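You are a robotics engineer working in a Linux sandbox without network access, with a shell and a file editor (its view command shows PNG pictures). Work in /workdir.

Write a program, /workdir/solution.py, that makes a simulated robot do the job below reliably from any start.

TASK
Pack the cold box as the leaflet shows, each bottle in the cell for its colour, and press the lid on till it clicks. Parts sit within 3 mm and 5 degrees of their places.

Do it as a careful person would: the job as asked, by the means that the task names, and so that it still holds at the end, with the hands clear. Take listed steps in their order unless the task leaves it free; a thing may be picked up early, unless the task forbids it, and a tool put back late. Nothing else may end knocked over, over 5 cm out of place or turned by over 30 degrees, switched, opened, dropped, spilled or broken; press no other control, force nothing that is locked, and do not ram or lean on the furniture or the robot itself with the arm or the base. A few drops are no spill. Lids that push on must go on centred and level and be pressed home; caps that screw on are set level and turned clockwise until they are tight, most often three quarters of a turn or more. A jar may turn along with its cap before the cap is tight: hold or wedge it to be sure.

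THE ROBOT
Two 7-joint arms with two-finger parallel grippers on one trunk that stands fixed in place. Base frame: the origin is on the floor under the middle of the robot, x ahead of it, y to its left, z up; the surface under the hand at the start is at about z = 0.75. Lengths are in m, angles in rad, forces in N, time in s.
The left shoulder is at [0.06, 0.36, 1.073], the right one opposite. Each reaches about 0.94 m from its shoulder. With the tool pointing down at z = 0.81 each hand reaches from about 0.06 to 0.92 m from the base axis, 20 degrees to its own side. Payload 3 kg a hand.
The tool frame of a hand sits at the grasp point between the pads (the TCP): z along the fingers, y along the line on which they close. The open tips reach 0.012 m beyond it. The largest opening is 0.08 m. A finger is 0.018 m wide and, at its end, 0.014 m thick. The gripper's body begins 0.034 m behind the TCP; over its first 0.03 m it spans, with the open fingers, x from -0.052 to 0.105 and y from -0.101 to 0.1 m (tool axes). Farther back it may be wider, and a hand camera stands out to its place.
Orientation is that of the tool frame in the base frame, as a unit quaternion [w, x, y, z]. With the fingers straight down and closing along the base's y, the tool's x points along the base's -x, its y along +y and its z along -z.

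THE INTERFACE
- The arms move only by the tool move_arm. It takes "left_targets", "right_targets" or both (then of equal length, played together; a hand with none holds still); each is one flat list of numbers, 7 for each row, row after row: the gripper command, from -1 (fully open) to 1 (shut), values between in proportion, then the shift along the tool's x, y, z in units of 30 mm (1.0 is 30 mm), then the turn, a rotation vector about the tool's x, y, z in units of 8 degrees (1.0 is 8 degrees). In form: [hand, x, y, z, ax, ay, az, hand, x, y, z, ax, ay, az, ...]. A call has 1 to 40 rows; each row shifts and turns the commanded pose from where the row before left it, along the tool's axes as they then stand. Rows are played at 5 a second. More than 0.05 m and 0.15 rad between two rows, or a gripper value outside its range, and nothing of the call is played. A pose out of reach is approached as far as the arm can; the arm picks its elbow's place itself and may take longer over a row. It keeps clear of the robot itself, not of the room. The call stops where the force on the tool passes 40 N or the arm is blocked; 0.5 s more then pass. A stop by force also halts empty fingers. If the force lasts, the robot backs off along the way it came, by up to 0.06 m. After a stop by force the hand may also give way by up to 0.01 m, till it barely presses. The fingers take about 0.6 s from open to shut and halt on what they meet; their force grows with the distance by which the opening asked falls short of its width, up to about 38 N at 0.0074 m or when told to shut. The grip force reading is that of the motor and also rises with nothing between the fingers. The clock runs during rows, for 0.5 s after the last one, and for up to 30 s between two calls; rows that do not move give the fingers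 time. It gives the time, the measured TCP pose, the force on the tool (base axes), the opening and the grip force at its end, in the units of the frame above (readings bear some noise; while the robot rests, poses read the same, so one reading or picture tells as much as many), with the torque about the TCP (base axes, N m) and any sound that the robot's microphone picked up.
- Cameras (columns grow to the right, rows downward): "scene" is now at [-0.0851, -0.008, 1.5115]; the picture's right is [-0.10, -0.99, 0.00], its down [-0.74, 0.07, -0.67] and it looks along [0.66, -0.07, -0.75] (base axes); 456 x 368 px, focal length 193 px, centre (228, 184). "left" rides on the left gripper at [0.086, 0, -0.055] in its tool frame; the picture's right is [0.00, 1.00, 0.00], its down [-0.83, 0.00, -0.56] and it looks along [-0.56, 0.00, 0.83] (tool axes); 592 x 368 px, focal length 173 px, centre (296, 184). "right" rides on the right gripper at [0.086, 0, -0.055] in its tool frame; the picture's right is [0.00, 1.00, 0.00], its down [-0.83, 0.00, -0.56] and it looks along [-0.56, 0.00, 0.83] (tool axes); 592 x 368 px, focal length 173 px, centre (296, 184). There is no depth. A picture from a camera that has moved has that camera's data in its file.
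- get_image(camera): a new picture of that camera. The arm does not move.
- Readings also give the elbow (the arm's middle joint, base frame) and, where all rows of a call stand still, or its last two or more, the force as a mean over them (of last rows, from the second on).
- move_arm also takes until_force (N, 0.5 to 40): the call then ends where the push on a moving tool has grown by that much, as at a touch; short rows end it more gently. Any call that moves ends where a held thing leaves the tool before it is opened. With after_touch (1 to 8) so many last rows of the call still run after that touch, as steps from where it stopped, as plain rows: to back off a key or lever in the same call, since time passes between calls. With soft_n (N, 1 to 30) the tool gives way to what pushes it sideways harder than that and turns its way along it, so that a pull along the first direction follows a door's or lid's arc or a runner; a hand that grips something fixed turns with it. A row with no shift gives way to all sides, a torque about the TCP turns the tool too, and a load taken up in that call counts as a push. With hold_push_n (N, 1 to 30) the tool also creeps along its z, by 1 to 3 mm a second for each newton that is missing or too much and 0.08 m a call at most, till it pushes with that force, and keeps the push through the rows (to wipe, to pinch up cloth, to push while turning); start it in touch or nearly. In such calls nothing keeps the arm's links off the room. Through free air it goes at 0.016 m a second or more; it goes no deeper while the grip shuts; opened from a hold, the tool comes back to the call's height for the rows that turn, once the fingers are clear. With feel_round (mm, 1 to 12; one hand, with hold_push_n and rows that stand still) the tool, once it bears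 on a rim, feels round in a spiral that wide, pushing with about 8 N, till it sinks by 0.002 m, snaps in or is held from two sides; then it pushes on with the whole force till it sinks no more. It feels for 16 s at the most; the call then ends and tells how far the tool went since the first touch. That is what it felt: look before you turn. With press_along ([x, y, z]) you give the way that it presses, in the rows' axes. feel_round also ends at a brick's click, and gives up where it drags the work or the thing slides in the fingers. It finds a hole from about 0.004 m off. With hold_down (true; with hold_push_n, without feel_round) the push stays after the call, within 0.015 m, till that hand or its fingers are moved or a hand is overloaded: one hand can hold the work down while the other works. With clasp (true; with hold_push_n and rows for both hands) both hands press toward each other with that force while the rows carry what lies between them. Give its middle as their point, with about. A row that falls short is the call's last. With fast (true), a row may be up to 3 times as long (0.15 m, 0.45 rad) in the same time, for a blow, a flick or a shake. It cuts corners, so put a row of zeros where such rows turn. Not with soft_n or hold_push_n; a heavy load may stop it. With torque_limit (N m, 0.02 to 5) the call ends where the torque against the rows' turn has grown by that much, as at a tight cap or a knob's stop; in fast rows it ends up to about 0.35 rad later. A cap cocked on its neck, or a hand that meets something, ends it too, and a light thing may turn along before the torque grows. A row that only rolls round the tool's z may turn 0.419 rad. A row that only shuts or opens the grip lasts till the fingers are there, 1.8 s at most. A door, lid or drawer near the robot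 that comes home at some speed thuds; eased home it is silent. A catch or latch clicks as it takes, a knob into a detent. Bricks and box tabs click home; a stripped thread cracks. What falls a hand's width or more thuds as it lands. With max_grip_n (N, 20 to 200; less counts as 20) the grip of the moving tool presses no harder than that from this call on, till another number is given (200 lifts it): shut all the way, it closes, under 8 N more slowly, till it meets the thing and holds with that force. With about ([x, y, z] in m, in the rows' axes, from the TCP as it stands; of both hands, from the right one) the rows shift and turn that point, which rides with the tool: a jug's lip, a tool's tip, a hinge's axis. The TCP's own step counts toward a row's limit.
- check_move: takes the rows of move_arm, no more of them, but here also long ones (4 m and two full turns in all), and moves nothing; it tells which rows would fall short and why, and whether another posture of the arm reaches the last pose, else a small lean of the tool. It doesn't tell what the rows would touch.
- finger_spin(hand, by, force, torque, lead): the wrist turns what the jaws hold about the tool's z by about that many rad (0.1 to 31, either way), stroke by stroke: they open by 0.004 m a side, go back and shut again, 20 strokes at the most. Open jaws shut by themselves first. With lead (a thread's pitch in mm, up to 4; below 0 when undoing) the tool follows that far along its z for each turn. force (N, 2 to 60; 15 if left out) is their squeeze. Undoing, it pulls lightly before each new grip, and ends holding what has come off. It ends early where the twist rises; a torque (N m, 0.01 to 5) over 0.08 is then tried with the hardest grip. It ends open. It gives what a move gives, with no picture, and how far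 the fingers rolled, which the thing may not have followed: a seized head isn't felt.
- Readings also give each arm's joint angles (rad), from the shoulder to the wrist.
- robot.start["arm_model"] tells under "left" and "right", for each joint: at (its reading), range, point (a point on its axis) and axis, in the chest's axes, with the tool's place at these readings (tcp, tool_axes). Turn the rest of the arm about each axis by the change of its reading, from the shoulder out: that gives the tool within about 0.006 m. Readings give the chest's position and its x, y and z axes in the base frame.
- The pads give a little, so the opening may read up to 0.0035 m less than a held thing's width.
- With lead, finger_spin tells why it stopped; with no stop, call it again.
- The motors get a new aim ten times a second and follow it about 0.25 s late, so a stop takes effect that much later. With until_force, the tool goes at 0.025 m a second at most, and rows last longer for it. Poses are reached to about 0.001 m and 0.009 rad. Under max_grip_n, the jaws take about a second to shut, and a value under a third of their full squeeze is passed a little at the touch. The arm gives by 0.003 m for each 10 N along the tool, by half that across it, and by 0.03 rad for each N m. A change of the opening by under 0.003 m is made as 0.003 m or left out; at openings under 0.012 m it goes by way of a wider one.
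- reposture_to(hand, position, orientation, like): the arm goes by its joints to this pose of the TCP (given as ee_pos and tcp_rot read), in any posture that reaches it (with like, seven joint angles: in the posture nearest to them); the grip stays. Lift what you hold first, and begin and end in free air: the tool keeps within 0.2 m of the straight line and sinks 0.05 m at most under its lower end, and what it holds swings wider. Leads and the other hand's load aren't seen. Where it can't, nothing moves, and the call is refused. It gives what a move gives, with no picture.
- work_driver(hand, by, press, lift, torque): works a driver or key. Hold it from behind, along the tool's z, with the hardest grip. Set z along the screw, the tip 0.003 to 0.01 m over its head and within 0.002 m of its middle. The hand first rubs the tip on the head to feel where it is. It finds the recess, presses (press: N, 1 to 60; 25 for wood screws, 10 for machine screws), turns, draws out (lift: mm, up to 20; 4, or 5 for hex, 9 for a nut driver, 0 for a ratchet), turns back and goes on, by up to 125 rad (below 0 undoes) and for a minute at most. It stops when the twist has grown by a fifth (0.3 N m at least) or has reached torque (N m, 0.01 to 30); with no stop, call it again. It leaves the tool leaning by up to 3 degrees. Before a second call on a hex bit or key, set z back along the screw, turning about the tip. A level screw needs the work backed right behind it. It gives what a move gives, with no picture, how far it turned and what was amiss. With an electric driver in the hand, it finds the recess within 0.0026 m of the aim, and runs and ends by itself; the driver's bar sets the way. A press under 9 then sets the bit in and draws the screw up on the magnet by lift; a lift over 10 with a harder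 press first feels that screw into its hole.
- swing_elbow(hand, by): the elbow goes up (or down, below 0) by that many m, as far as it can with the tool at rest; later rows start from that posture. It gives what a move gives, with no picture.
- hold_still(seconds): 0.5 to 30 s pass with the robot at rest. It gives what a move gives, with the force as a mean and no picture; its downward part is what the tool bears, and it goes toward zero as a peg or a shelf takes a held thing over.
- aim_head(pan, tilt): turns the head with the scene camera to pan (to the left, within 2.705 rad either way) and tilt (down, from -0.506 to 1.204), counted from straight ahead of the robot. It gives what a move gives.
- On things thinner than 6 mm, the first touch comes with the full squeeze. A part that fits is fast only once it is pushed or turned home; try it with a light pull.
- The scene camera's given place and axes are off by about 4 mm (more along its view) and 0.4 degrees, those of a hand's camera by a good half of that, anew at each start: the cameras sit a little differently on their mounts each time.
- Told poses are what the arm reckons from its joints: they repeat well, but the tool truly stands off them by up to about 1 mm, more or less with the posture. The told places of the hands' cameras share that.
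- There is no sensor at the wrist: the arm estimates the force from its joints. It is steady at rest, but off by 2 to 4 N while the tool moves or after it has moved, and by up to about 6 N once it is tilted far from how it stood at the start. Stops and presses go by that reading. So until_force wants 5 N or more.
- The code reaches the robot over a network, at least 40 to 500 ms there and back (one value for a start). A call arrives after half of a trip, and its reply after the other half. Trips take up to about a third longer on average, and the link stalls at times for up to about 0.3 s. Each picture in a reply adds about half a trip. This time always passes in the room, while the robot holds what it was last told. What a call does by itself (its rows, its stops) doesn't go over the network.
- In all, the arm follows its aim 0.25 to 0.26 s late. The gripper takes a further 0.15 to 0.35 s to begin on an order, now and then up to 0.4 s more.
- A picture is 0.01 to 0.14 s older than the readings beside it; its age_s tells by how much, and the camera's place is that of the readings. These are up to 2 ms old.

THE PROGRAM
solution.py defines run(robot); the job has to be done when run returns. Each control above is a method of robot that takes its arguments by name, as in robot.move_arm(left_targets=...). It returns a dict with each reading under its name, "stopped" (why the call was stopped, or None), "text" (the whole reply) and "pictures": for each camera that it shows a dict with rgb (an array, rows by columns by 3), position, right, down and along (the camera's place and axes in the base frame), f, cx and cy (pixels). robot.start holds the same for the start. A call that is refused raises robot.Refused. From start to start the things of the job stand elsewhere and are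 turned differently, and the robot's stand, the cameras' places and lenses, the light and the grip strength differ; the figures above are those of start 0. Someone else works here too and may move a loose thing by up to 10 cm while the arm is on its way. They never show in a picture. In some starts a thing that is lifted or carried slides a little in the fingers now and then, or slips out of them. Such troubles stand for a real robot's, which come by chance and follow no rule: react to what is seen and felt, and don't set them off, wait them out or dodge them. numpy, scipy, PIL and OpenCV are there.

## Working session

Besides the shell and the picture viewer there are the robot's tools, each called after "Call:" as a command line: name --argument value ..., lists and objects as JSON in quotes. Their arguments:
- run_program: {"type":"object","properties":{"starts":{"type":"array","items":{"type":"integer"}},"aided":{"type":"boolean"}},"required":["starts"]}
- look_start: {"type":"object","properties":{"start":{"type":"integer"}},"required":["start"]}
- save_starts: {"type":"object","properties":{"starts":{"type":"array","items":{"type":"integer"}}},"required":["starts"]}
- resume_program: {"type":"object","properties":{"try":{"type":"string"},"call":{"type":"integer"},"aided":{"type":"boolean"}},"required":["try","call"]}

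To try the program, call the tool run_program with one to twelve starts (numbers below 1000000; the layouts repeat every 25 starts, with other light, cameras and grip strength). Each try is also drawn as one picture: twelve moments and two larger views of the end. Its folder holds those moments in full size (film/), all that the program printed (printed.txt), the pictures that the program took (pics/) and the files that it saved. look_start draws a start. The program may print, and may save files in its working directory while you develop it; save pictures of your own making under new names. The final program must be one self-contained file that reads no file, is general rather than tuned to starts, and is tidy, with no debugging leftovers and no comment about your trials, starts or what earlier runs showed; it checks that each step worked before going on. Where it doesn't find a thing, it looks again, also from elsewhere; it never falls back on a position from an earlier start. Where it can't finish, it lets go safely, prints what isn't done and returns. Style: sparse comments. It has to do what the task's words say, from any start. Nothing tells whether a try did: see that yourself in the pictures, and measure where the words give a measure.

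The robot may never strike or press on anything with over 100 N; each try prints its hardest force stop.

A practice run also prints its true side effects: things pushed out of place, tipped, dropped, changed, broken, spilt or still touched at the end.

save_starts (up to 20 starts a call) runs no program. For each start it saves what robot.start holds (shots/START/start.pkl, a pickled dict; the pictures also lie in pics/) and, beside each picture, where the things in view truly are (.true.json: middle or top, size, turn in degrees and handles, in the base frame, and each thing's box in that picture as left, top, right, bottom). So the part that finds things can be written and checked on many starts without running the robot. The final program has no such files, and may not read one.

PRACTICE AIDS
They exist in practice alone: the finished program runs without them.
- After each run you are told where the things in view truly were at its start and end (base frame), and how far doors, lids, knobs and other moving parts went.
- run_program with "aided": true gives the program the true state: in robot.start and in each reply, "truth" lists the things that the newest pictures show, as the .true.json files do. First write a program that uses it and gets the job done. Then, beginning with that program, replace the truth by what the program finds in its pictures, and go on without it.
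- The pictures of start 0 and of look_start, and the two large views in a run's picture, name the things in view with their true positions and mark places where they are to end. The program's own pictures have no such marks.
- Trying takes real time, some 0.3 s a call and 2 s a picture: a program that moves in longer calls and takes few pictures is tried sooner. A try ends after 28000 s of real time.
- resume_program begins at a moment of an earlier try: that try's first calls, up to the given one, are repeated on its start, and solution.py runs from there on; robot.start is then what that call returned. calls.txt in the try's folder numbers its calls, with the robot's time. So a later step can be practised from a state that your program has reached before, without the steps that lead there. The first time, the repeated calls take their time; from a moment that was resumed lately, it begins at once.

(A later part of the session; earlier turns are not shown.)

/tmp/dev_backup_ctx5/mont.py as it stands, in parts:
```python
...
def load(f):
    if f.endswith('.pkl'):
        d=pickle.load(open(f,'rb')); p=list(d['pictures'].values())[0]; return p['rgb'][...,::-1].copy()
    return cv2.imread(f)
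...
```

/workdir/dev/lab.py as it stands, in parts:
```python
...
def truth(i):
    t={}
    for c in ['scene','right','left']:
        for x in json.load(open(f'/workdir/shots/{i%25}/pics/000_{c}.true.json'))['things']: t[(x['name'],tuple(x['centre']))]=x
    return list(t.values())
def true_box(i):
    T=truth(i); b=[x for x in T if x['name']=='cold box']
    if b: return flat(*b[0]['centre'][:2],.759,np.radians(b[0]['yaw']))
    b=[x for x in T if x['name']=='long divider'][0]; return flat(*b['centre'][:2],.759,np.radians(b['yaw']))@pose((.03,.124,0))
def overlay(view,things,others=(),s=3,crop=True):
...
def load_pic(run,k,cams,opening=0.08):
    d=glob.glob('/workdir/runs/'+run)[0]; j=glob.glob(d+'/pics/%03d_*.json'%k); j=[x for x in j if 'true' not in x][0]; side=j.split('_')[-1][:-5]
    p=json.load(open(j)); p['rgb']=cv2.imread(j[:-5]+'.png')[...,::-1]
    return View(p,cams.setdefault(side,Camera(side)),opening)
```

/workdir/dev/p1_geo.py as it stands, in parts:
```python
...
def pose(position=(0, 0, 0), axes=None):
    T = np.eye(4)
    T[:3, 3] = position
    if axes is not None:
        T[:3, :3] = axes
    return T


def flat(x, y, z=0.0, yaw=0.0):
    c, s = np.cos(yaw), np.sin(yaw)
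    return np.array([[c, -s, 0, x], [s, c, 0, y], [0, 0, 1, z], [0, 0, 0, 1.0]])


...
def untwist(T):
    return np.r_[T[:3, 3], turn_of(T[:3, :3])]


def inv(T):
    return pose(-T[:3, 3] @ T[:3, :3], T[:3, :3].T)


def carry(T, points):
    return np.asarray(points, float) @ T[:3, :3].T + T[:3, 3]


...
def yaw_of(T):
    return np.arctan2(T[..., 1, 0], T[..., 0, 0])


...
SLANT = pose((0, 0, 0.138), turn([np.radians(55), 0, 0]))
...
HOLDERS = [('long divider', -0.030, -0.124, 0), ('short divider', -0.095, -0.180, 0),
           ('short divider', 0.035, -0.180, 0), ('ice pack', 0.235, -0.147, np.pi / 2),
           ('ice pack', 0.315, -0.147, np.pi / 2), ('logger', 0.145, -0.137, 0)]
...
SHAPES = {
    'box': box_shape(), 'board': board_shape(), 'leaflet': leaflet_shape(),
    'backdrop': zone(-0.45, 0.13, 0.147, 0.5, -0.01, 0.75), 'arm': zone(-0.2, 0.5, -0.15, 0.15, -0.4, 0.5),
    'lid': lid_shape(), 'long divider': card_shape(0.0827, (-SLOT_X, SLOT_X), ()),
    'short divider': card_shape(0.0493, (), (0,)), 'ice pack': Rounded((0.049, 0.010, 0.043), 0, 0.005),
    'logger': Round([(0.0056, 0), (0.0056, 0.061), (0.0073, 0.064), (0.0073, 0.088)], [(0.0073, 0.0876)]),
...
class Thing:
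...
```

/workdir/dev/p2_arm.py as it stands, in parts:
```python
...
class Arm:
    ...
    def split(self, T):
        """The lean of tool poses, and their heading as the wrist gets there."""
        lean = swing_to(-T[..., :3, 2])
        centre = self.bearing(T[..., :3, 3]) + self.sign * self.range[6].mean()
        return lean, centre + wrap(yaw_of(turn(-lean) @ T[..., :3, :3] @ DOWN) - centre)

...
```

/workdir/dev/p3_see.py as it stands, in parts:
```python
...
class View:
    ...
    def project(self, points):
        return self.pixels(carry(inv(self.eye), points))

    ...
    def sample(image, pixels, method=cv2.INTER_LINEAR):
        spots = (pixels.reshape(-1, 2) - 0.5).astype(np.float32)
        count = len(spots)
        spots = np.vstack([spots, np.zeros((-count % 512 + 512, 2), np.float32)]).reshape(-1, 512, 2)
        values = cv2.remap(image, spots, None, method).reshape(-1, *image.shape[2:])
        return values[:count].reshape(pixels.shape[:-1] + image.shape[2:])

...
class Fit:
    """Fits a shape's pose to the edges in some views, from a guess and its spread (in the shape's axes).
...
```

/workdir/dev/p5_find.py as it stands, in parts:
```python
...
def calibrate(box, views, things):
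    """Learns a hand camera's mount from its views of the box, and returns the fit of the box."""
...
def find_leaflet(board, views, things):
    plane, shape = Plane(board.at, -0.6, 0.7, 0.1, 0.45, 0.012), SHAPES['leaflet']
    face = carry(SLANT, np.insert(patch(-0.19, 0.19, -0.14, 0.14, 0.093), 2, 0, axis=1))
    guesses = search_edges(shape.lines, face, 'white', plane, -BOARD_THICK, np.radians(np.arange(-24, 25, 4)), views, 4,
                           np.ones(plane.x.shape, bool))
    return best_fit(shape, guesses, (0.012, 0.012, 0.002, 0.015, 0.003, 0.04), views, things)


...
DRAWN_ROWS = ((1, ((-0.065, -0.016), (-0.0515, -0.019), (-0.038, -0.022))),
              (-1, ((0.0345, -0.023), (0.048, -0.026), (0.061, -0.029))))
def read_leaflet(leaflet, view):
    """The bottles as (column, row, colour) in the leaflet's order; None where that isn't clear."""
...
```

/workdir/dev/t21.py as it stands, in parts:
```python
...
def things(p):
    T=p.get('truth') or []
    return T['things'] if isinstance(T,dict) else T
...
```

View /workdir/v/a.png

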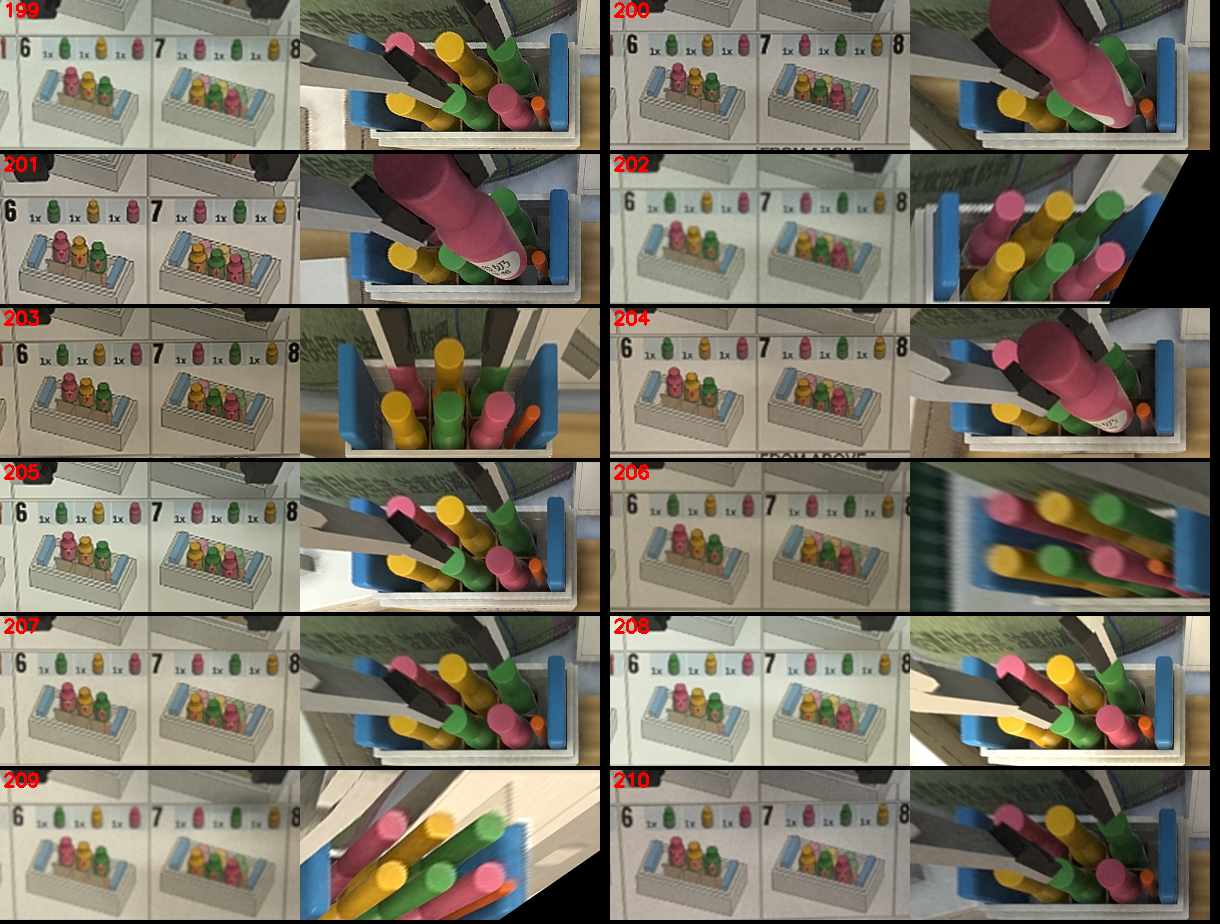

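Call:
run_program --starts '[211,212,213,214,215,216,217,218,219,220,221,222]'

```text
start 211: the program ran to its end; ended at 765 s after 354 calls; force stops 0; side effects: none; picture: runs/076_start211/film.png
truly, at the start (base frame, m): long divider middle [0.708, 0.112, 0.787], turned -135.0 degrees; short divider middle [0.714, 0.198, 0.787], turned -135.0 degrees; short divider middle [0.622, 0.106, 0.787], turned -135.0 degrees; ice pack middle [0.504, -0.059, 0.802], turned -135.0 degrees; ice pack middle [0.448, -0.115, 0.802], turned -135.0 degrees; pink yoghurt bottle middle [0.605, -0.247, 0.805], turned -172.0 degrees; yellow yoghurt bottle middle [0.366, -0.137, 0.805], turned -17.0 degrees; green yoghurt bottle middle [0.6, -0.126, 0.805], turned -33.0 degrees; yellow yoghurt bottle middle [0.662, -0.167, 0.805], turned -135.0 degrees; green yoghurt bottle middle [0.532, -0.353, 0.796], turned -70.0 degrees; pink yoghurt bottle middle [0.566, -0.18, 0.805], turned 130.0 degrees; temperature logger middle [0.575, -0.002, 0.803], turned -135.0 degrees; cold box lid middle [0.955, 0.274, 0.795], turned 66.0 degrees; cold box leaflet middle [0.694, -0.408, 0.883], turned -135.0 degrees; packing board middle [0.73, 0.047, 0.767], turned -135.0 degrees
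truly, at the end (base frame, m): cold box lid middle [0.775, 0.004, 0.869], turned 45.0 degrees; cold box leaflet middle [0.694, -0.408, 0.883], turned -135.0 degrees
The box is packed and shut.

start 212: the program ran to its end; ended at 716 s after 378 calls; force stops 0; side effects: none; picture: runs/076_start212/film.png
truly, at the start (base frame, m): long divider middle [0.672, 0.218, 0.787], turned -135.0 degrees; short divider middle [0.679, 0.304, 0.787], turned -135.0 degrees; short divider middle [0.587, 0.212, 0.787], turned -135.0 degrees; ice pack middle [0.469, 0.047, 0.802], turned -135.0 degrees; ice pack middle [0.412, -0.009, 0.802], turned -135.0 degrees; pink yoghurt bottle middle [0.601, -0.139, 0.805], turned 2.0 degrees; yellow yoghurt bottle middle [0.435, -0.117, 0.805], turned -62.0 degrees; green yoghurt bottle middle [0.525, -0.055, 0.805], turned -27.0 degrees; yellow yoghurt bottle middle [0.642, -0.062, 0.805], turned 12.0 degrees; green yoghurt bottle middle [0.515, -0.186, 0.805], turned -103.0 degrees; pink yoghurt bottle middle [0.353, -0.029, 0.805], turned 143.0 degrees; temperature logger middle [0.54, 0.104, 0.803], turned -135.0 degrees; cold box lid middle [0.909, 0.378, 0.795], turned -33.0 degrees; cold box leaflet middle [0.656, -0.3, 0.883], turned -135.0 degrees; cold box middle [0.739, 0.11, 0.801], turned -135.0 degrees; packing board middle [0.695, 0.153, 0.767], turned -135.0 degrees
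truly, at the end (base frame, m): cold box lid middle [0.739, 0.109, 0.869], turned 45.0 degrees
Trying again: the ice pack did not come up.
Trying again: the left hand did not get through (stopped in row 5 (left hand): the held thing left the tool; the commanded pose is now the measured one).
Trying again: the left hand did not get through (stopped in row 5 (left hand): the held thing left the tool; the commanded pose is now the measured one).
The box is packed and shut.

start 213: the program ran to its end; ended at 778 s after 328 calls; force stops 0; side effects: none; picture: runs/076_start213/film.png
truly, at the start (base frame, m): long divider middle [0.708, 0.042, 0.787], turned -135.0 degrees; short divider middle [0.714, 0.127, 0.787], turned -135.0 degrees; short divider middle [0.622, 0.035, 0.787], turned -135.0 degrees; ice pack middle [0.504, -0.129, 0.802], turned -135.0 degrees; ice pack middle [0.448, -0.186, 0.802], turned -135.0 degrees; pink yoghurt bottle middle [0.609, -0.291, 0.805], turned -135.0 degrees; yellow yoghurt bottle middle [0.472, -0.308, 0.805], turned 32.0 degrees; green yoghurt bottle middle [0.602, -0.147, 0.805], turned 59.0 degrees; yellow yoghurt bottle middle [0.694, -0.245, 0.805], turned -88.0 degrees; green yoghurt bottle middle [0.605, -0.435, 0.789], turned 19.0 degrees; pink yoghurt bottle middle [0.569, -0.223, 0.805], turned -158.0 degrees; temperature logger middle [0.575, -0.073, 0.803], turned -135.0 degrees; cold box lid middle [0.89, 0.25, 0.795], turned 44.0 degrees; cold box leaflet middle [0.709, -0.499, 0.883], turned -136.0 degrees; packing board middle [0.73, -0.023, 0.767], turned -135.0 degrees; cold box middle [0.774, -0.067, 0.801], turned -135.0 degrees
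truly, at the end (base frame, m): cold box lid middle [0.775, -0.066, 0.869], turned -135.0 degrees; cold box leaflet middle [0.709, -0.499, 0.883], turned -136.0 degrees
The box is packed and shut.

start 214: the program ran to its end; ended at 787 s after 404 calls; force stops 0; side effects: none; picture: runs/076_start214/film.png
truly, at the start (base frame, m): long divider middle [0.708, 0.042, 0.787], turned -135.0 degrees; short divider middle [0.714, 0.127, 0.787], turned -135.0 degrees; short divider middle [0.622, 0.035, 0.787], turned -135.0 degrees; ice pack middle [0.504, -0.129, 0.802], turned -135.0 degrees; ice pack middle [0.448, -0.186, 0.802], turned -135.0 degrees; pink yoghurt bottle middle [0.609, -0.291, 0.805], turned -135.0 degrees; yellow yoghurt bottle middle [0.389, -0.338, 0.771], turned -45.0 degrees; green yoghurt bottle middle [0.615, -0.17, 0.805], turned -99.0 degrees; yellow yoghurt bottle middle [0.682, -0.228, 0.805], turned -132.0 degrees; green yoghurt bottle middle [0.54, -0.37, 0.805], turned 138.0 degrees; pink yoghurt bottle middle [0.509, -0.253, 0.805], turned 126.0 degrees; temperature logger middle [0.575, -0.073, 0.803], turned -135.0 degrees; cold box lid middle [0.948, 0.178, 0.795], turned -12.0 degrees; cold box leaflet middle [0.724, -0.51, 0.883], turned -137.0 degrees; packing board middle [0.73, -0.023, 0.767], turned -135.0 degrees; cold box middle [0.774, -0.067, 0.801], turned -135.0 degrees
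truly, at the end (base frame, m): ice pack middle [0.848, 0.011, 0.818], turned 46.0 degrees; ice pack middle [0.699, -0.142, 0.818], turned -134.0 degrees; pink yoghurt bottle middle [0.827, -0.048, 0.821], turned 151.0 degrees; yellow yoghurt bottle middle [0.793, -0.012, 0.821], turned -43.0 degrees; green yoghurt bottle middle [0.758, -0.12, 0.821], turned -99.0 degrees; yellow yoghurt bottle middle [0.793, -0.085, 0.821], turned -141.0 degrees; green yoghurt bottle middle [0.756, -0.049, 0.821], turned 138.0 degrees; pink yoghurt bottle middle [0.72, -0.085, 0.821], turned 112.0 degrees; cold box lid middle [0.775, -0.066, 0.869], turned 46.0 degrees; cold box leaflet middle [0.724, -0.51, 0.883], turned -137.0 degrees
Trying again: the ice pack did not come up.
Trying again: the right hand did not get through (stopped in row 7 (right hand): the held thing left the tool; the commanded pose is now the measured one).
Trying again: the left hand did not get through (stopped in row 4 (left hand): the held thing left the tool; the commanded pose is now the measured one).
The box is packed and shut.

start 215: the program ran to its end; ended at 734 s after 310 calls; force stops 0; side effects: none; picture: runs/076_start215/film.png
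truly, at the start (base frame, m): long divider middle [0.672, 0.148, 0.787], turned -135.0 degrees; short divider middle [0.679, 0.233, 0.787], turned -135.0 degrees; short divider middle [0.587, 0.142, 0.787], turned -135.0 degrees; ice pack middle [0.469, -0.023, 0.802], turned -135.0 degrees; ice pack middle [0.412, -0.08, 0.802], turned -135.0 degrees; pink yoghurt bottle middle [0.573, -0.184, 0.805], turned -135.0 degrees; yellow yoghurt bottle middle [0.514, -0.118, 0.805], turned 167.0 degrees; green yoghurt bottle middle [0.494, 0.062, 0.805], turned -148.0 degrees; yellow yoghurt bottle middle [0.627, -0.131, 0.805], turned -135.0 degrees; green yoghurt bottle middle [0.456, -0.336, 0.796], turned 100.0 degrees; pink yoghurt bottle middle [0.287, -0.154, 0.771], turned -43.0 degrees; temperature logger middle [0.54, 0.033, 0.803], turned -135.0 degrees; cold box lid middle [0.902, 0.289, 0.795], turned -7.0 degrees; cold box leaflet middle [0.655, -0.372, 0.883], turned -133.0 degrees; packing board middle [0.695, 0.083, 0.767], turned -135.0 degrees; cold box middle [0.739, 0.039, 0.801], turned -135.0 degrees
truly, at the end (base frame, m): cold box lid middle [0.739, 0.039, 0.869], turned 45.0 degrees; cold box leaflet middle [0.655, -0.372, 0.883], turned -133.0 degrees
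The box is packed and shut.

start 216: the program ran to its end; ended at 785 s after 409 calls; force stops 0; side effects: none; picture: runs/076_start216/film.png
truly, at the start (base frame, m): long divider middle [0.371, 0.53, 0.787], turned -90.0 degrees; short divider middle [0.315, 0.595, 0.787], turned -90.0 degrees; short divider middle [0.315, 0.465, 0.787], turned -90.0 degrees; ice pack middle [0.348, 0.265, 0.802], turned -90.0 degrees; ice pack middle [0.348, 0.185, 0.802], turned -90.0 degrees; pink yoghurt bottle middle [0.625, 0.234, 0.79], turned 163.0 degrees; yellow yoghurt bottle middle [0.44, 0.048, 0.771], turned 1.0 degrees; green yoghurt bottle middle [0.398, 0.313, 0.805], turned -89.0 degrees; yellow yoghurt bottle middle [0.575, 0.319, 0.805], turned -11.0 degrees; green yoghurt bottle middle [0.568, 0.12, 0.805], turned -178.0 degrees; pink yoghurt bottle middle [0.501, 0.232, 0.805], turned -14.0 degrees; temperature logger middle [0.358, 0.355, 0.803], turned -90.0 degrees; cold box lid middle [0.449, 0.812, 0.795], turned -70.0 degrees; cold box middle [0.495, 0.5, 0.801], turned -90.0 degrees; packing board middle [0.433, 0.5, 0.767], turned -90.0 degrees; cold box leaflet middle [0.742, 0.147, 0.883], turned -90.0 degrees
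truly, at the end (base frame, m): cold box lid middle [0.496, 0.501, 0.869], turned -90.0 degrees; cold box middle [0.496, 0.501, 0.801], turned -90.0 degrees; packing board middle [0.433, 0.5, 0.767], turned -90.0 degrees; woven sack middle [0.791, 0.605, 1.122]
Trying again: the long divider stands 47 mm too high.
Trying again: the fingers did not get down to the pink bottle.
The box is packed and shut.

start 217: the program ran to its end; ended at 589 s after 313 calls; force stops 0; side effects: none; picture: runs/076_start217/film.png
truly, at the start (base frame, m): long divider middle [0.708, 0.183, 0.787], turned -135.0 degrees; short divider middle [0.714, 0.269, 0.787], turned -135.0 degrees; short divider middle [0.622, 0.177, 0.787], turned -135.0 degrees; ice pack middle [0.504, 0.012, 0.802], turned -135.0 degrees; ice pack middle [0.448, -0.044, 0.802], turned -135.0 degrees; pink yoghurt bottle middle [0.491, -0.285, 0.796], turned -63.0 degrees; yellow yoghurt bottle middle [0.542, -0.095, 0.805], turned 141.0 degrees; green yoghurt bottle middle [0.532, 0.114, 0.805], turned -33.0 degrees; yellow yoghurt bottle middle [0.632, -0.259, 0.797], turned -131.0 degrees; green yoghurt bottle middle [0.556, -0.202, 0.805], turned -135.0 degrees; pink yoghurt bottle middle [0.4, -0.071, 0.805], turned 176.0 degrees; temperature logger middle [0.575, 0.069, 0.803], turned -135.0 degrees; cold box lid middle [0.901, 0.381, 0.795], turned -138.0 degrees; cold box leaflet middle [0.694, -0.338, 0.883], turned -135.0 degrees; packing board middle [0.73, 0.118, 0.767], turned -135.0 degrees
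truly, at the end (base frame, m): cold box lid middle [0.774, 0.074, 0.869], turned -135.0 degrees
The box is packed and shut.

start 218: the program ran to its end; ended at 46 s after 22 calls; force stops 0; side effects: none; picture: runs/076_start218/film.png
truly, at the start (base frame, m): long divider middle [0.672, 0.077, 0.787], turned -135.0 degrees; short divider middle [0.679, 0.163, 0.787], turned -135.0 degrees; short divider middle [0.587, 0.071, 0.787], turned -135.0 degrees; ice pack middle [0.469, -0.094, 0.802], turned -135.0 degrees; ice pack middle [0.412, -0.151, 0.802], turned -135.0 degrees; pink yoghurt bottle middle [0.617, -0.241, 0.805], turned -47.0 degrees; yellow yoghurt bottle middle [0.373, -0.326, 0.771], turned 131.0 degrees; green yoghurt bottle middle [0.337, -0.163, 0.805], turned 110.0 degrees; yellow yoghurt bottle middle [0.652, -0.191, 0.805], turned -39.0 degrees; green yoghurt bottle middle [0.566, -0.314, 0.805], turned 111.0 degrees; pink yoghurt bottle middle [0.518, -0.2, 0.805], turned -135.0 degrees; temperature logger middle [0.54, -0.037, 0.803], turned -135.0 degrees; cold box lid middle [0.947, 0.267, 0.795], turned 147.0 degrees; cold box leaflet middle [0.659, -0.444, 0.883], turned -135.0 degrees; packing board middle [0.695, 0.012, 0.767], turned -135.0 degrees; cold box middle [0.739, -0.032, 0.801], turned -135.0 degrees
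truly, at the end (base frame, m): long divider middle [0.672, 0.077, 0.787], turned -135.0 degrees; short divider middle [0.679, 0.163, 0.787], turned -135.0 degrees; short divider middle [0.587, 0.071, 0.787], turned -135.0 degrees; ice pack middle [0.469, -0.094, 0.802], turned -135.0 degrees; ice pack middle [0.412, -0.151, 0.802], turned -135.0 degrees; pink yoghurt bottle middle [0.617, -0.241, 0.805], turned -47.0 degrees; yellow yoghurt bottle middle [0.373, -0.326, 0.771], turned 131.0 degrees; green yoghurt bottle middle [0.337, -0.163, 0.805], turned 110.0 degrees; yellow yoghurt bottle middle [0.652, -0.191, 0.805], turned -39.0 degrees; green yoghurt bottle middle [0.566, -0.314, 0.805], turned 111.0 degrees; pink yoghurt bottle middle [0.518, -0.2, 0.805], turned -135.0 degrees; temperature logger middle [0.54, -0.037, 0.803], turned -135.0 degrees; cold box lid middle [0.947, 0.267, 0.795], turned 147.0 degrees; cold box leaflet middle [0.659, -0.444, 0.883], turned -135.0 degrees
Stopped: the leaflet cannot be read. Not done: long divider, short divider, short divider, ice pack, ice pack, logger, bottles, lid.

start 219: the program ran to its end; ended at 675 s after 342 calls; force stops 0; side effects: none; picture: runs/076_start219/film.png
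truly, at the start (base frame, m): long divider middle [0.672, 0.148, 0.787], turned -135.0 degrees; short divider middle [0.679, 0.233, 0.787], turned -135.0 degrees; short divider middle [0.587, 0.142, 0.787], turned -135.0 degrees; ice pack middle [0.469, -0.023, 0.802], turned -135.0 degrees; ice pack middle [0.412, -0.08, 0.802], turned -135.0 degrees; pink yoghurt bottle middle [0.573, -0.184, 0.805], turned -135.0 degrees; yellow yoghurt bottle middle [0.402, -0.27, 0.771], turned -42.0 degrees; green yoghurt bottle middle [0.495, 0.081, 0.805], turned -150.0 degrees; yellow yoghurt bottle middle [0.627, -0.131, 0.805], turned -135.0 degrees; green yoghurt bottle middle [0.52, -0.237, 0.805], turned -135.0 degrees; pink yoghurt bottle middle [0.385, -0.158, 0.805], turned 121.0 degrees; temperature logger middle [0.54, 0.033, 0.803], turned -135.0 degrees; cold box lid middle [0.964, 0.33, 0.795], turned -62.0 degrees; cold box leaflet middle [0.678, -0.396, 0.883], turned -133.0 degrees
truly, at the end (base frame, m): cold box lid middle [0.74, 0.039, 0.869], turned 45.0 degrees; cold box leaflet middle [0.678, -0.396, 0.883], turned -133.0 degrees
The box is packed and shut.

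start 220: the program ran to its end; ended at 741 s after 346 calls; force stops 0; side effects: none; picture: runs/076_start220/film.png
truly, at the start (base frame, m): long divider middle [0.708, 0.042, 0.787], turned -135.0 degrees; short divider middle [0.714, 0.127, 0.787], turned -135.0 degrees; short divider middle [0.622, 0.035, 0.787], turned -135.0 degrees; ice pack middle [0.504, -0.129, 0.802], turned -135.0 degrees; ice pack middle [0.448, -0.186, 0.802], turned -135.0 degrees; pink yoghurt bottle middle [0.609, -0.291, 0.805], turned -135.0 degrees; yellow yoghurt bottle middle [0.517, -0.298, 0.805], turned 48.0 degrees; green yoghurt bottle middle [0.439, -0.264, 0.805], turned 132.0 degrees; yellow yoghurt bottle middle [0.726, -0.3, 0.795], turned 153.0 degrees; green yoghurt bottle middle [0.537, -0.378, 0.805], turned -35.0 degrees; pink yoghurt bottle middle [0.321, -0.256, 0.771], turned -45.0 degrees; temperature logger middle [0.575, -0.073, 0.803], turned -135.0 degrees; cold box lid middle [0.949, 0.229, 0.795], turned -124.0 degrees; cold box leaflet middle [0.695, -0.479, 0.883], turned -135.0 degrees; cold box middle [0.774, -0.067, 0.801], turned -135.0 degrees; packing board middle [0.73, -0.023, 0.767], turned -135.0 degrees
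truly, at the end (base frame, m): cold box lid middle [0.776, -0.067, 0.869], turned 45.0 degrees; cold box leaflet middle [0.695, -0.479, 0.883], turned -135.0 degrees
The box is packed and shut.

start 221: the program ran to its end; ended at 629 s after 326 calls; force stops 0; side effects: none; picture: runs/076_start221/film.png
truly, at the start (base frame, m): long divider middle [0.371, 0.53, 0.787], turned -90.0 degrees; short divider middle [0.315, 0.595, 0.787], turned -90.0 degrees; short divider middle [0.315, 0.465, 0.787], turned -90.0 degrees; ice pack middle [0.348, 0.265, 0.802], turned -90.0 degrees; ice pack middle [0.348, 0.185, 0.802], turned -90.0 degrees; pink yoghurt bottle middle [0.605, 0.342, 0.796], turned 85.0 degrees; yellow yoghurt bottle middle [0.418, 0.125, 0.805], turned -55.0 degrees; green yoghurt bottle middle [0.445, 0.294, 0.805], turned -118.0 degrees; yellow yoghurt bottle middle [0.536, 0.3, 0.805], turned -90.0 degrees; green yoghurt bottle middle [0.554, 0.12, 0.805], turned -12.0 degrees; pink yoghurt bottle middle [0.486, 0.222, 0.805], turned -78.0 degrees; temperature logger middle [0.358, 0.355, 0.803], turned -90.0 degrees; cold box lid middle [0.392, 0.818, 0.795], turned -65.0 degrees; cold box leaflet middle [0.742, 0.148, 0.883], turned -91.0 degrees; cold box middle [0.495, 0.5, 0.801], turned -90.0 degrees; packing board middle [0.433, 0.5, 0.767], turned -90.0 degrees
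truly, at the end (base frame, m): cold box lid middle [0.496, 0.501, 0.869], turned -90.0 degrees; cold box middle [0.496, 0.501, 0.801], turned -90.0 degrees; packing board middle [0.433, 0.5, 0.767], turned -90.0 degrees; woven sack middle [0.791, 0.605, 1.122]
Trying again: no free way for the pink bottle.
The box is packed and shut.

start 222: the program ran to its end; ended at 776 s after 356 calls; force stops 0; side effects: none; picture: runs/076_start222/film.png
truly, at the start (base frame, m): long divider middle [0.708, 0.183, 0.787], turned -135.0 degrees; short divider middle [0.714, 0.269, 0.787], turned -135.0 degrees; short divider middle [0.622, 0.177, 0.787], turned -135.0 degrees; ice pack middle [0.504, 0.012, 0.802], turned -135.0 degrees; ice pack middle [0.448, -0.044, 0.802], turned -135.0 degrees; pink yoghurt bottle middle [0.487, -0.307, 0.796], turned 21.0 degrees; yellow yoghurt bottle middle [0.467, -0.141, 0.805], turned 166.0 degrees; green yoghurt bottle middle [0.562, -0.053, 0.805], turned -37.0 degrees; yellow yoghurt bottle middle [0.672, -0.119, 0.805], turned 149.0 degrees; green yoghurt bottle middle [0.582, -0.193, 0.805], turned -26.0 degrees; pink yoghurt bottle middle [0.534, 0.098, 0.805], turned -34.0 degrees; temperature logger middle [0.575, 0.069, 0.803], turned -135.0 degrees; cold box lid middle [0.957, 0.311, 0.795], turned -80.0 degrees; cold box leaflet middle [0.694, -0.338, 0.883], turned -135.0 degrees; cold box middle [0.774, 0.074, 0.801], turned -135.0 degrees; packing board middle [0.73, 0.118, 0.767], turned -135.0 degrees
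truly, at the end (base frame, m): cold box lid middle [0.776, 0.074, 0.869], turned 45.0 degrees
Trying again: the left hand did not get through (stopped in row 8 (left hand): the held thing left the tool; the commanded pose is now the measured one).
The box is packed and shut.
```

```bash
cd /workdir/dev; ls /workdir/runs/076_start218/pics | grep png | tr '\n' ' '; cat > t89.py <<'E'
from lab import *
run='076_start218'; cams={}; B=true_box(218)
ks=sorted(int(f.split('/')[-1][:3]) for f in glob.glob('/workdir/runs/'+run+'/pics/*_right.png'))[1:]
box=Thing('box',B); board=Thing('board',B); things=[box,board,Thing('backdrop',B)]
V=[load_pic(run,k,cams) for k in ks]
calibrate(box,V[:3],things[1:]); print(cams['right'].gains)
things+=[Thing(kind,B@flat(x,y,0,yaw)) for kind,x,y,yaw in HOLDERS]
ims=[]
for n in range(7,len(V)):
    fit=find_leaflet(board,V[:n],things); L=Thing('leaflet',fit.at)
    print(n,'found',fit.match,(carry(inv(B),fit.at[:3,3])*1e3).round(),np.degrees(yaw_of(inv(B)@fit.at)))
    f=Fit(L.shape,fit.at,(0.004, 0.004, 0.003, 0.02, 0.003, 0.02),V[:n+1][-4:],things); L.at=f.at; print(f.matches,f.moved*1e3)
    print(read_leaflet(L,V[n]))
    im=overlay(V[n],[L],s=1,crop=False)
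    x,y=np.meshgrid(np.arange(-.12,.12,.0005),np.arange(.045,-.075,-.0005)); px=V[n].project(carry(L.at@SLANT,np.stack([x,y,0*x],-1)))
    r=np.clip(View.sample(V[n].rgb,px)[...,::-1],0,255).astype(np.uint8).copy()
    for _,d in DRAWN_ROWS:
        for a,b in d: cv2.circle(r,(int((a+.12)/.0005),int((.045-b)/.0005)),2,(255,0,0),-1)
    ims.append(np.hstack([im,np.pad(r,((0,368-r.shape[0]),(0,0),(0,0)))]))
cv2.imwrite('/workdir/v/a.png',np.vstack(ims))
E
python t89.py
```

```text
000_left.png 000_right.png 000_scene.png 004_right.png 006_right.png 009_right.png 012_right.png 014_right.png 017_right.png 019_right.png 022_right.png 024_right.png 027_right.png     calib 0.02 0.945 -0.618 [-1.  -1.6 -4.4  4.7 -1.   0.6]
    calib 0.0006 0.946 -0.0204 [-1.  -1.3 -4.9  4.7 -1.   0.6]
[0.91700405 0.99902594 1.100494  ]
7 found 0.8008430577087178 [348. 232.  -9.] 0.08224076269752899
[np.float64(0.8083410115936135), np.float64(0.8853422099643428), np.float64(0.8334853913119012), np.float64(0.6696328310017844)] [ 1.69959262 -1.39542502  0.66527227  9.51751408 -1.52008805 -0.68980819]
    read [-1.  5.] [2.  9.1 1.4]
None
8 found 0.7477780477414879 [347. 230.  -6.] 0.07666508833912095
[np.float64(0.8156005664375322), np.float64(0.8212293465233154), np.float64(0.6776502142052357), np.float64(0.6736120391294801)] [ 1.09241082 -1.86803636  1.66644144 14.61256451  2.98362762  1.15574612]
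    read [-1.  3.] [2.4 9.3 1.6]
None
9 found 0.7469120279364431 [347. 230.  -5.] 0.08720145579966344
[np.float64(0.9605263157894737), np.float64(0.979551292847896), np.float64(0.9724214230189425), np.float64(0.9372454677903375)] [ 5.12168997 -5.66053755 -0.36187759 63.83459476 -0.51218778  0.04040981]
    read [-1.  5.] [1.5 6.8 0.5]
None
```

View /workdir/v/a.png

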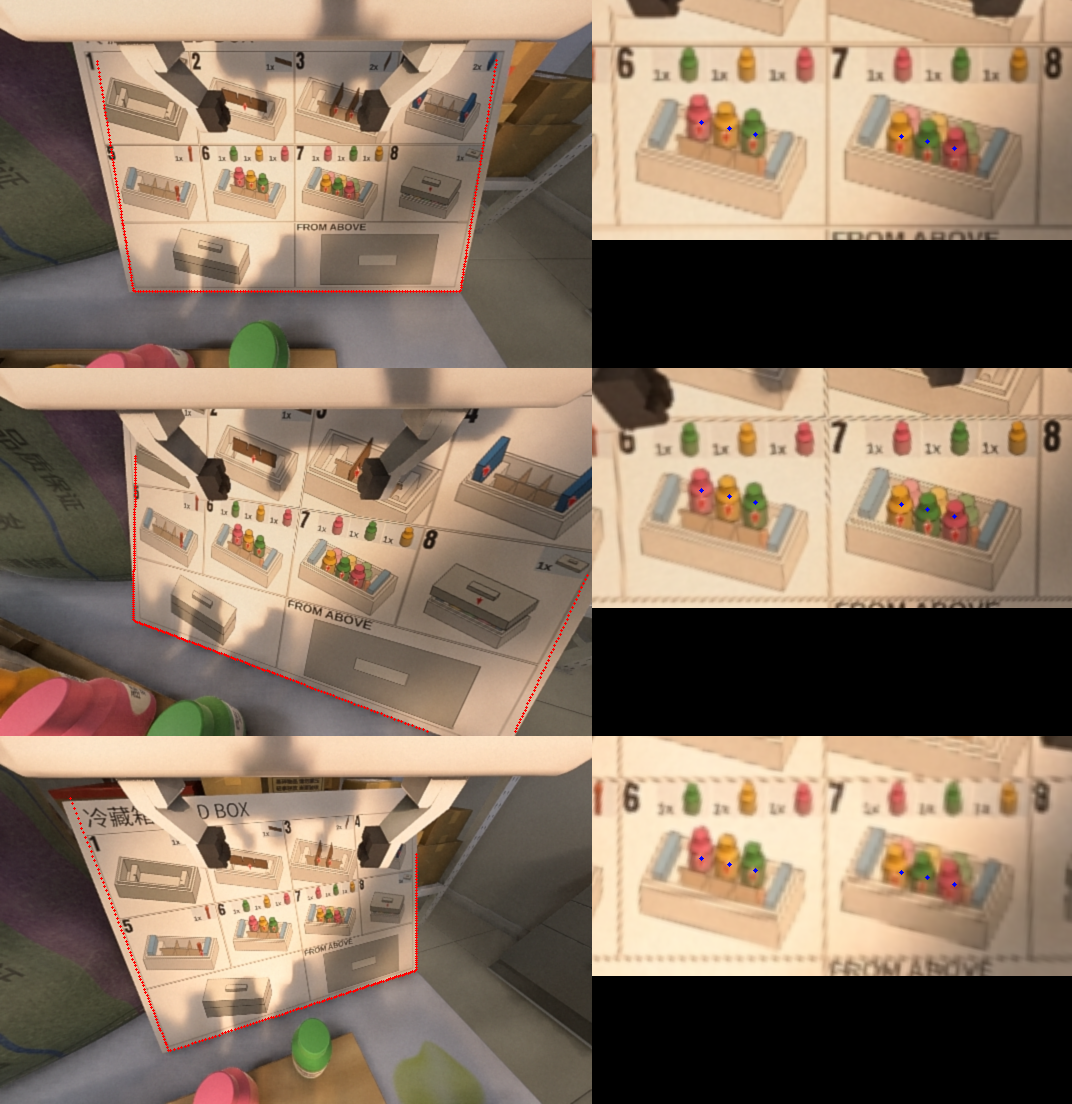

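```bash
cd /workdir/dev; cat > t90.py <<'E'
"""collect leaflet views (pose fitted as in the run) from many runs"""
from lab import *
import lab
lab.VERB=False
part=int(sys.argv[1]); out=[]
ds=sorted(sum([glob.glob('/workdir/runs/%s_*'%r) for r in('048','051','054','056','061','070','073','074','075','076')],[]))[part::2]
for d in ds:
    run=d.split('/')[-1]; n=int(run.split('start')[1]); B=true_box(n); cams={}
    P=sorted([(int(j.split('/')[-1].split('_')[0]),j.split('_')[-1][:-5],json.load(open(j))) for j in glob.glob(d+'/pics/0[0-3]*.json') if 'scene' not in j and 'true' not in j and '/000_' not in j],key=lambda p:p[0])
    if len(P)<8: continue
    P=[p for p in P if p[1]==P[0][1]]; c=carry(B,(.35,.24,.12))
    i=min(range(3,min(len(P),10)),key=lambda i:np.linalg.norm(np.array(P[i][2]['position'])+.2*np.array(P[i][2]['along'])-c))
    V=[load_pic(run,k,cams) for k,_,_ in P[:i+1]]
    box=Thing('box',B); board=Thing('board',B); things=[box,board,Thing('backdrop',B)]
    calibrate(box,V[:3],things[1:]); things+=[Thing(kind,B@flat(x,y,0,yaw)) for kind,x,y,yaw in HOLDERS]
    fit=find_leaflet(board,V[:-1],things); f=Fit(SHAPES['leaflet'],fit.at,(0.004, 0.004, 0.003, 0.02, 0.003, 0.02),V[-4:],things)
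    out.append((run,P[i][0],V[-1].camera.mount,V[-1].camera.gains,f.at,f.matches,untwist(inv(B)@f.at)))
pickle.dump(out,open('/workdir/v/leaf%d.pkl'%part,'wb'))
E
export OMP_NUM_THREADS=1 OPENBLAS_NUM_THREADS=1; time (python t90.py 0 & python t90.py 1; wait)
python - <<'E'
import pickle,numpy as np
np.set_printoptions(suppress=True,linewidth=200,precision=2)
o=sum([pickle.load(open('/workdir/v/leaf%d.pkl'%k,'rb')) for k in(0,1)],[]); print(len(o))
a=np.array([[x[6][2]*1e3,x[6][3]*1e3,np.mean(x[5]),x[5][-1]] for x in o]); print(np.percentile(a,[0,5,25,50,75,95,100],axis=0))
print(a[np.argsort(a[:,1])][::6])
E
```

```text
112
[[-9.82  7.34  0.71  0.58]
 [-8.3  17.07  0.73  0.62]
 [-6.53 36.82  0.76  0.66]
 [-4.18 56.38  0.79  0.73]
 [-2.33 84.74  0.83  0.91]
 [-0.11 87.01  0.9   0.98]
 [ 0.63 90.99  0.95  0.98]]
[[-9.65  7.34  0.76  0.61]
 [-8.71 17.46  0.8   0.63]
 [-7.98 27.92  0.77  0.62]
 [-3.95 32.08  0.77  0.71]
 [-4.07 35.1   0.74  0.67]
 [-2.72 37.31  0.77  0.63]
 [-5.43 42.36  0.76  0.68]
 [-2.24 47.45  0.76  0.7 ]
 [-1.35 51.61  0.75  0.66]
 [-1.52 55.63  0.74  0.66]
 [-0.31 59.91  0.86  0.78]
 [-9.48 70.18  0.81  0.76]
 [-5.51 82.07  0.84  0.9 ]
 [-7.38 84.12  0.77  0.91]
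 [-4.21 84.89  0.9   0.98]
 [-6.71 85.42  0.81  0.91]
 [-7.19 86.01  0.82  0.91]
 [ 0.63 86.47  0.88  0.93]
 [-0.01 88.11  0.88  0.93]]
real	2m32.170s
user	4m52.775s
sys	0m5.009s
```

```bash
cd /workdir/dev; export OMP_NUM_THREADS=1 OPENBLAS_NUM_THREADS=1; cat > t91.py <<'E'
from lab import *
o=sum([pickle.load(open('/workdir/v/leaf%d.pkl'%k,'rb')) for k in(0,1)],[]); R=[]; acc=[]
for run,k,mount,gains,at,m,u in o:
    if m[-1]<.9: continue
    n=int(run.split('start')[1]); B=true_box(n); lf=[x for x in truth(n) if 'leaflet' in x['name']]
    cams={}; v=load_pic(run,k,cams); v.camera.mount=mount; v.camera.gains=gains; v.camera.known=True
    f=Fit(SHAPES['leaflet'],at,(0.004,0.004,0.004,0.02,0.003,0.02),[v]); S=f.at@SLANT
    R.append([(S[2,3]-.75)*1e3,np.degrees(np.arccos(S[2,2])),*((carry(inv(pose(lf[0]['centre'],B[:3,:3])),S[:3,3])*1e3) if lf else [np.nan]*3),f.match])
    x,y=np.meshgrid(np.arange(-.1,.1,.00025),np.arange(.025,-.055,-.00025)); r=View.sample(v.rgb,v.project(carry(S,np.stack([x,y,0*x],-1)))); acc.append(r/np.median(r,axis=(0,1))*200)
R=np.array(R); print(len(R),np.nanmedian(R,0),np.nanstd(R,0))
r=np.clip(np.mean(acc,0)[...,::-1],0,255).astype(np.uint8).copy()
for _,d in DRAWN_ROWS:
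    for a,b in d: cv2.rectangle(r,(int((a-.003+.1)/.00025),int((.025-b-.005)/.00025)),(int((a+.003+.1)/.00025),int((.025-b+.005)/.00025)),(255,0,0),1)
cv2.imwrite('/workdir/v/a.png',r)
E
python t91.py; grep -n "SLANT" p*.py | cut -c1-160
```

```text
33 [142.69443951  59.89537385   0.62542353  -9.67748861   9.66764251   0.94613014] [2.27375241 0.11233748 1.91392643 3.22852843 2.40702071 0.03733604]
p1_geo.py:266:SLANT = pose((0, 0, 0.138), turn([np.radians(55), 0, 0]))
p1_geo.py:271:    sheet, foot = block(-x, x, -y, y, -0.02, 0) @ inv(SLANT), block(-x, x, 0.0, 0.1, 0, 0.12)
p1_geo.py:272:    return Shape(carry(SLANT, outline(x, y, 0)), [sheet, foot], carry(SLANT, skin(-x, x, -y, y, -0.02, 0, 0.1)))
p5_find.py:97:    face = carry(SLANT, np.insert(patch(-0.19, 0.19, -0.14, 0.14, 0.093), 2, 0, axis=1))
p5_find.py:114:        pixels = view.project(carry(leaflet.at @ SLANT, np.insert(points, 2, 0, axis=3)))
p6_bench.py:169:            steps = carry(fit.at @ SLANT, (0, -0.02, 0))
```

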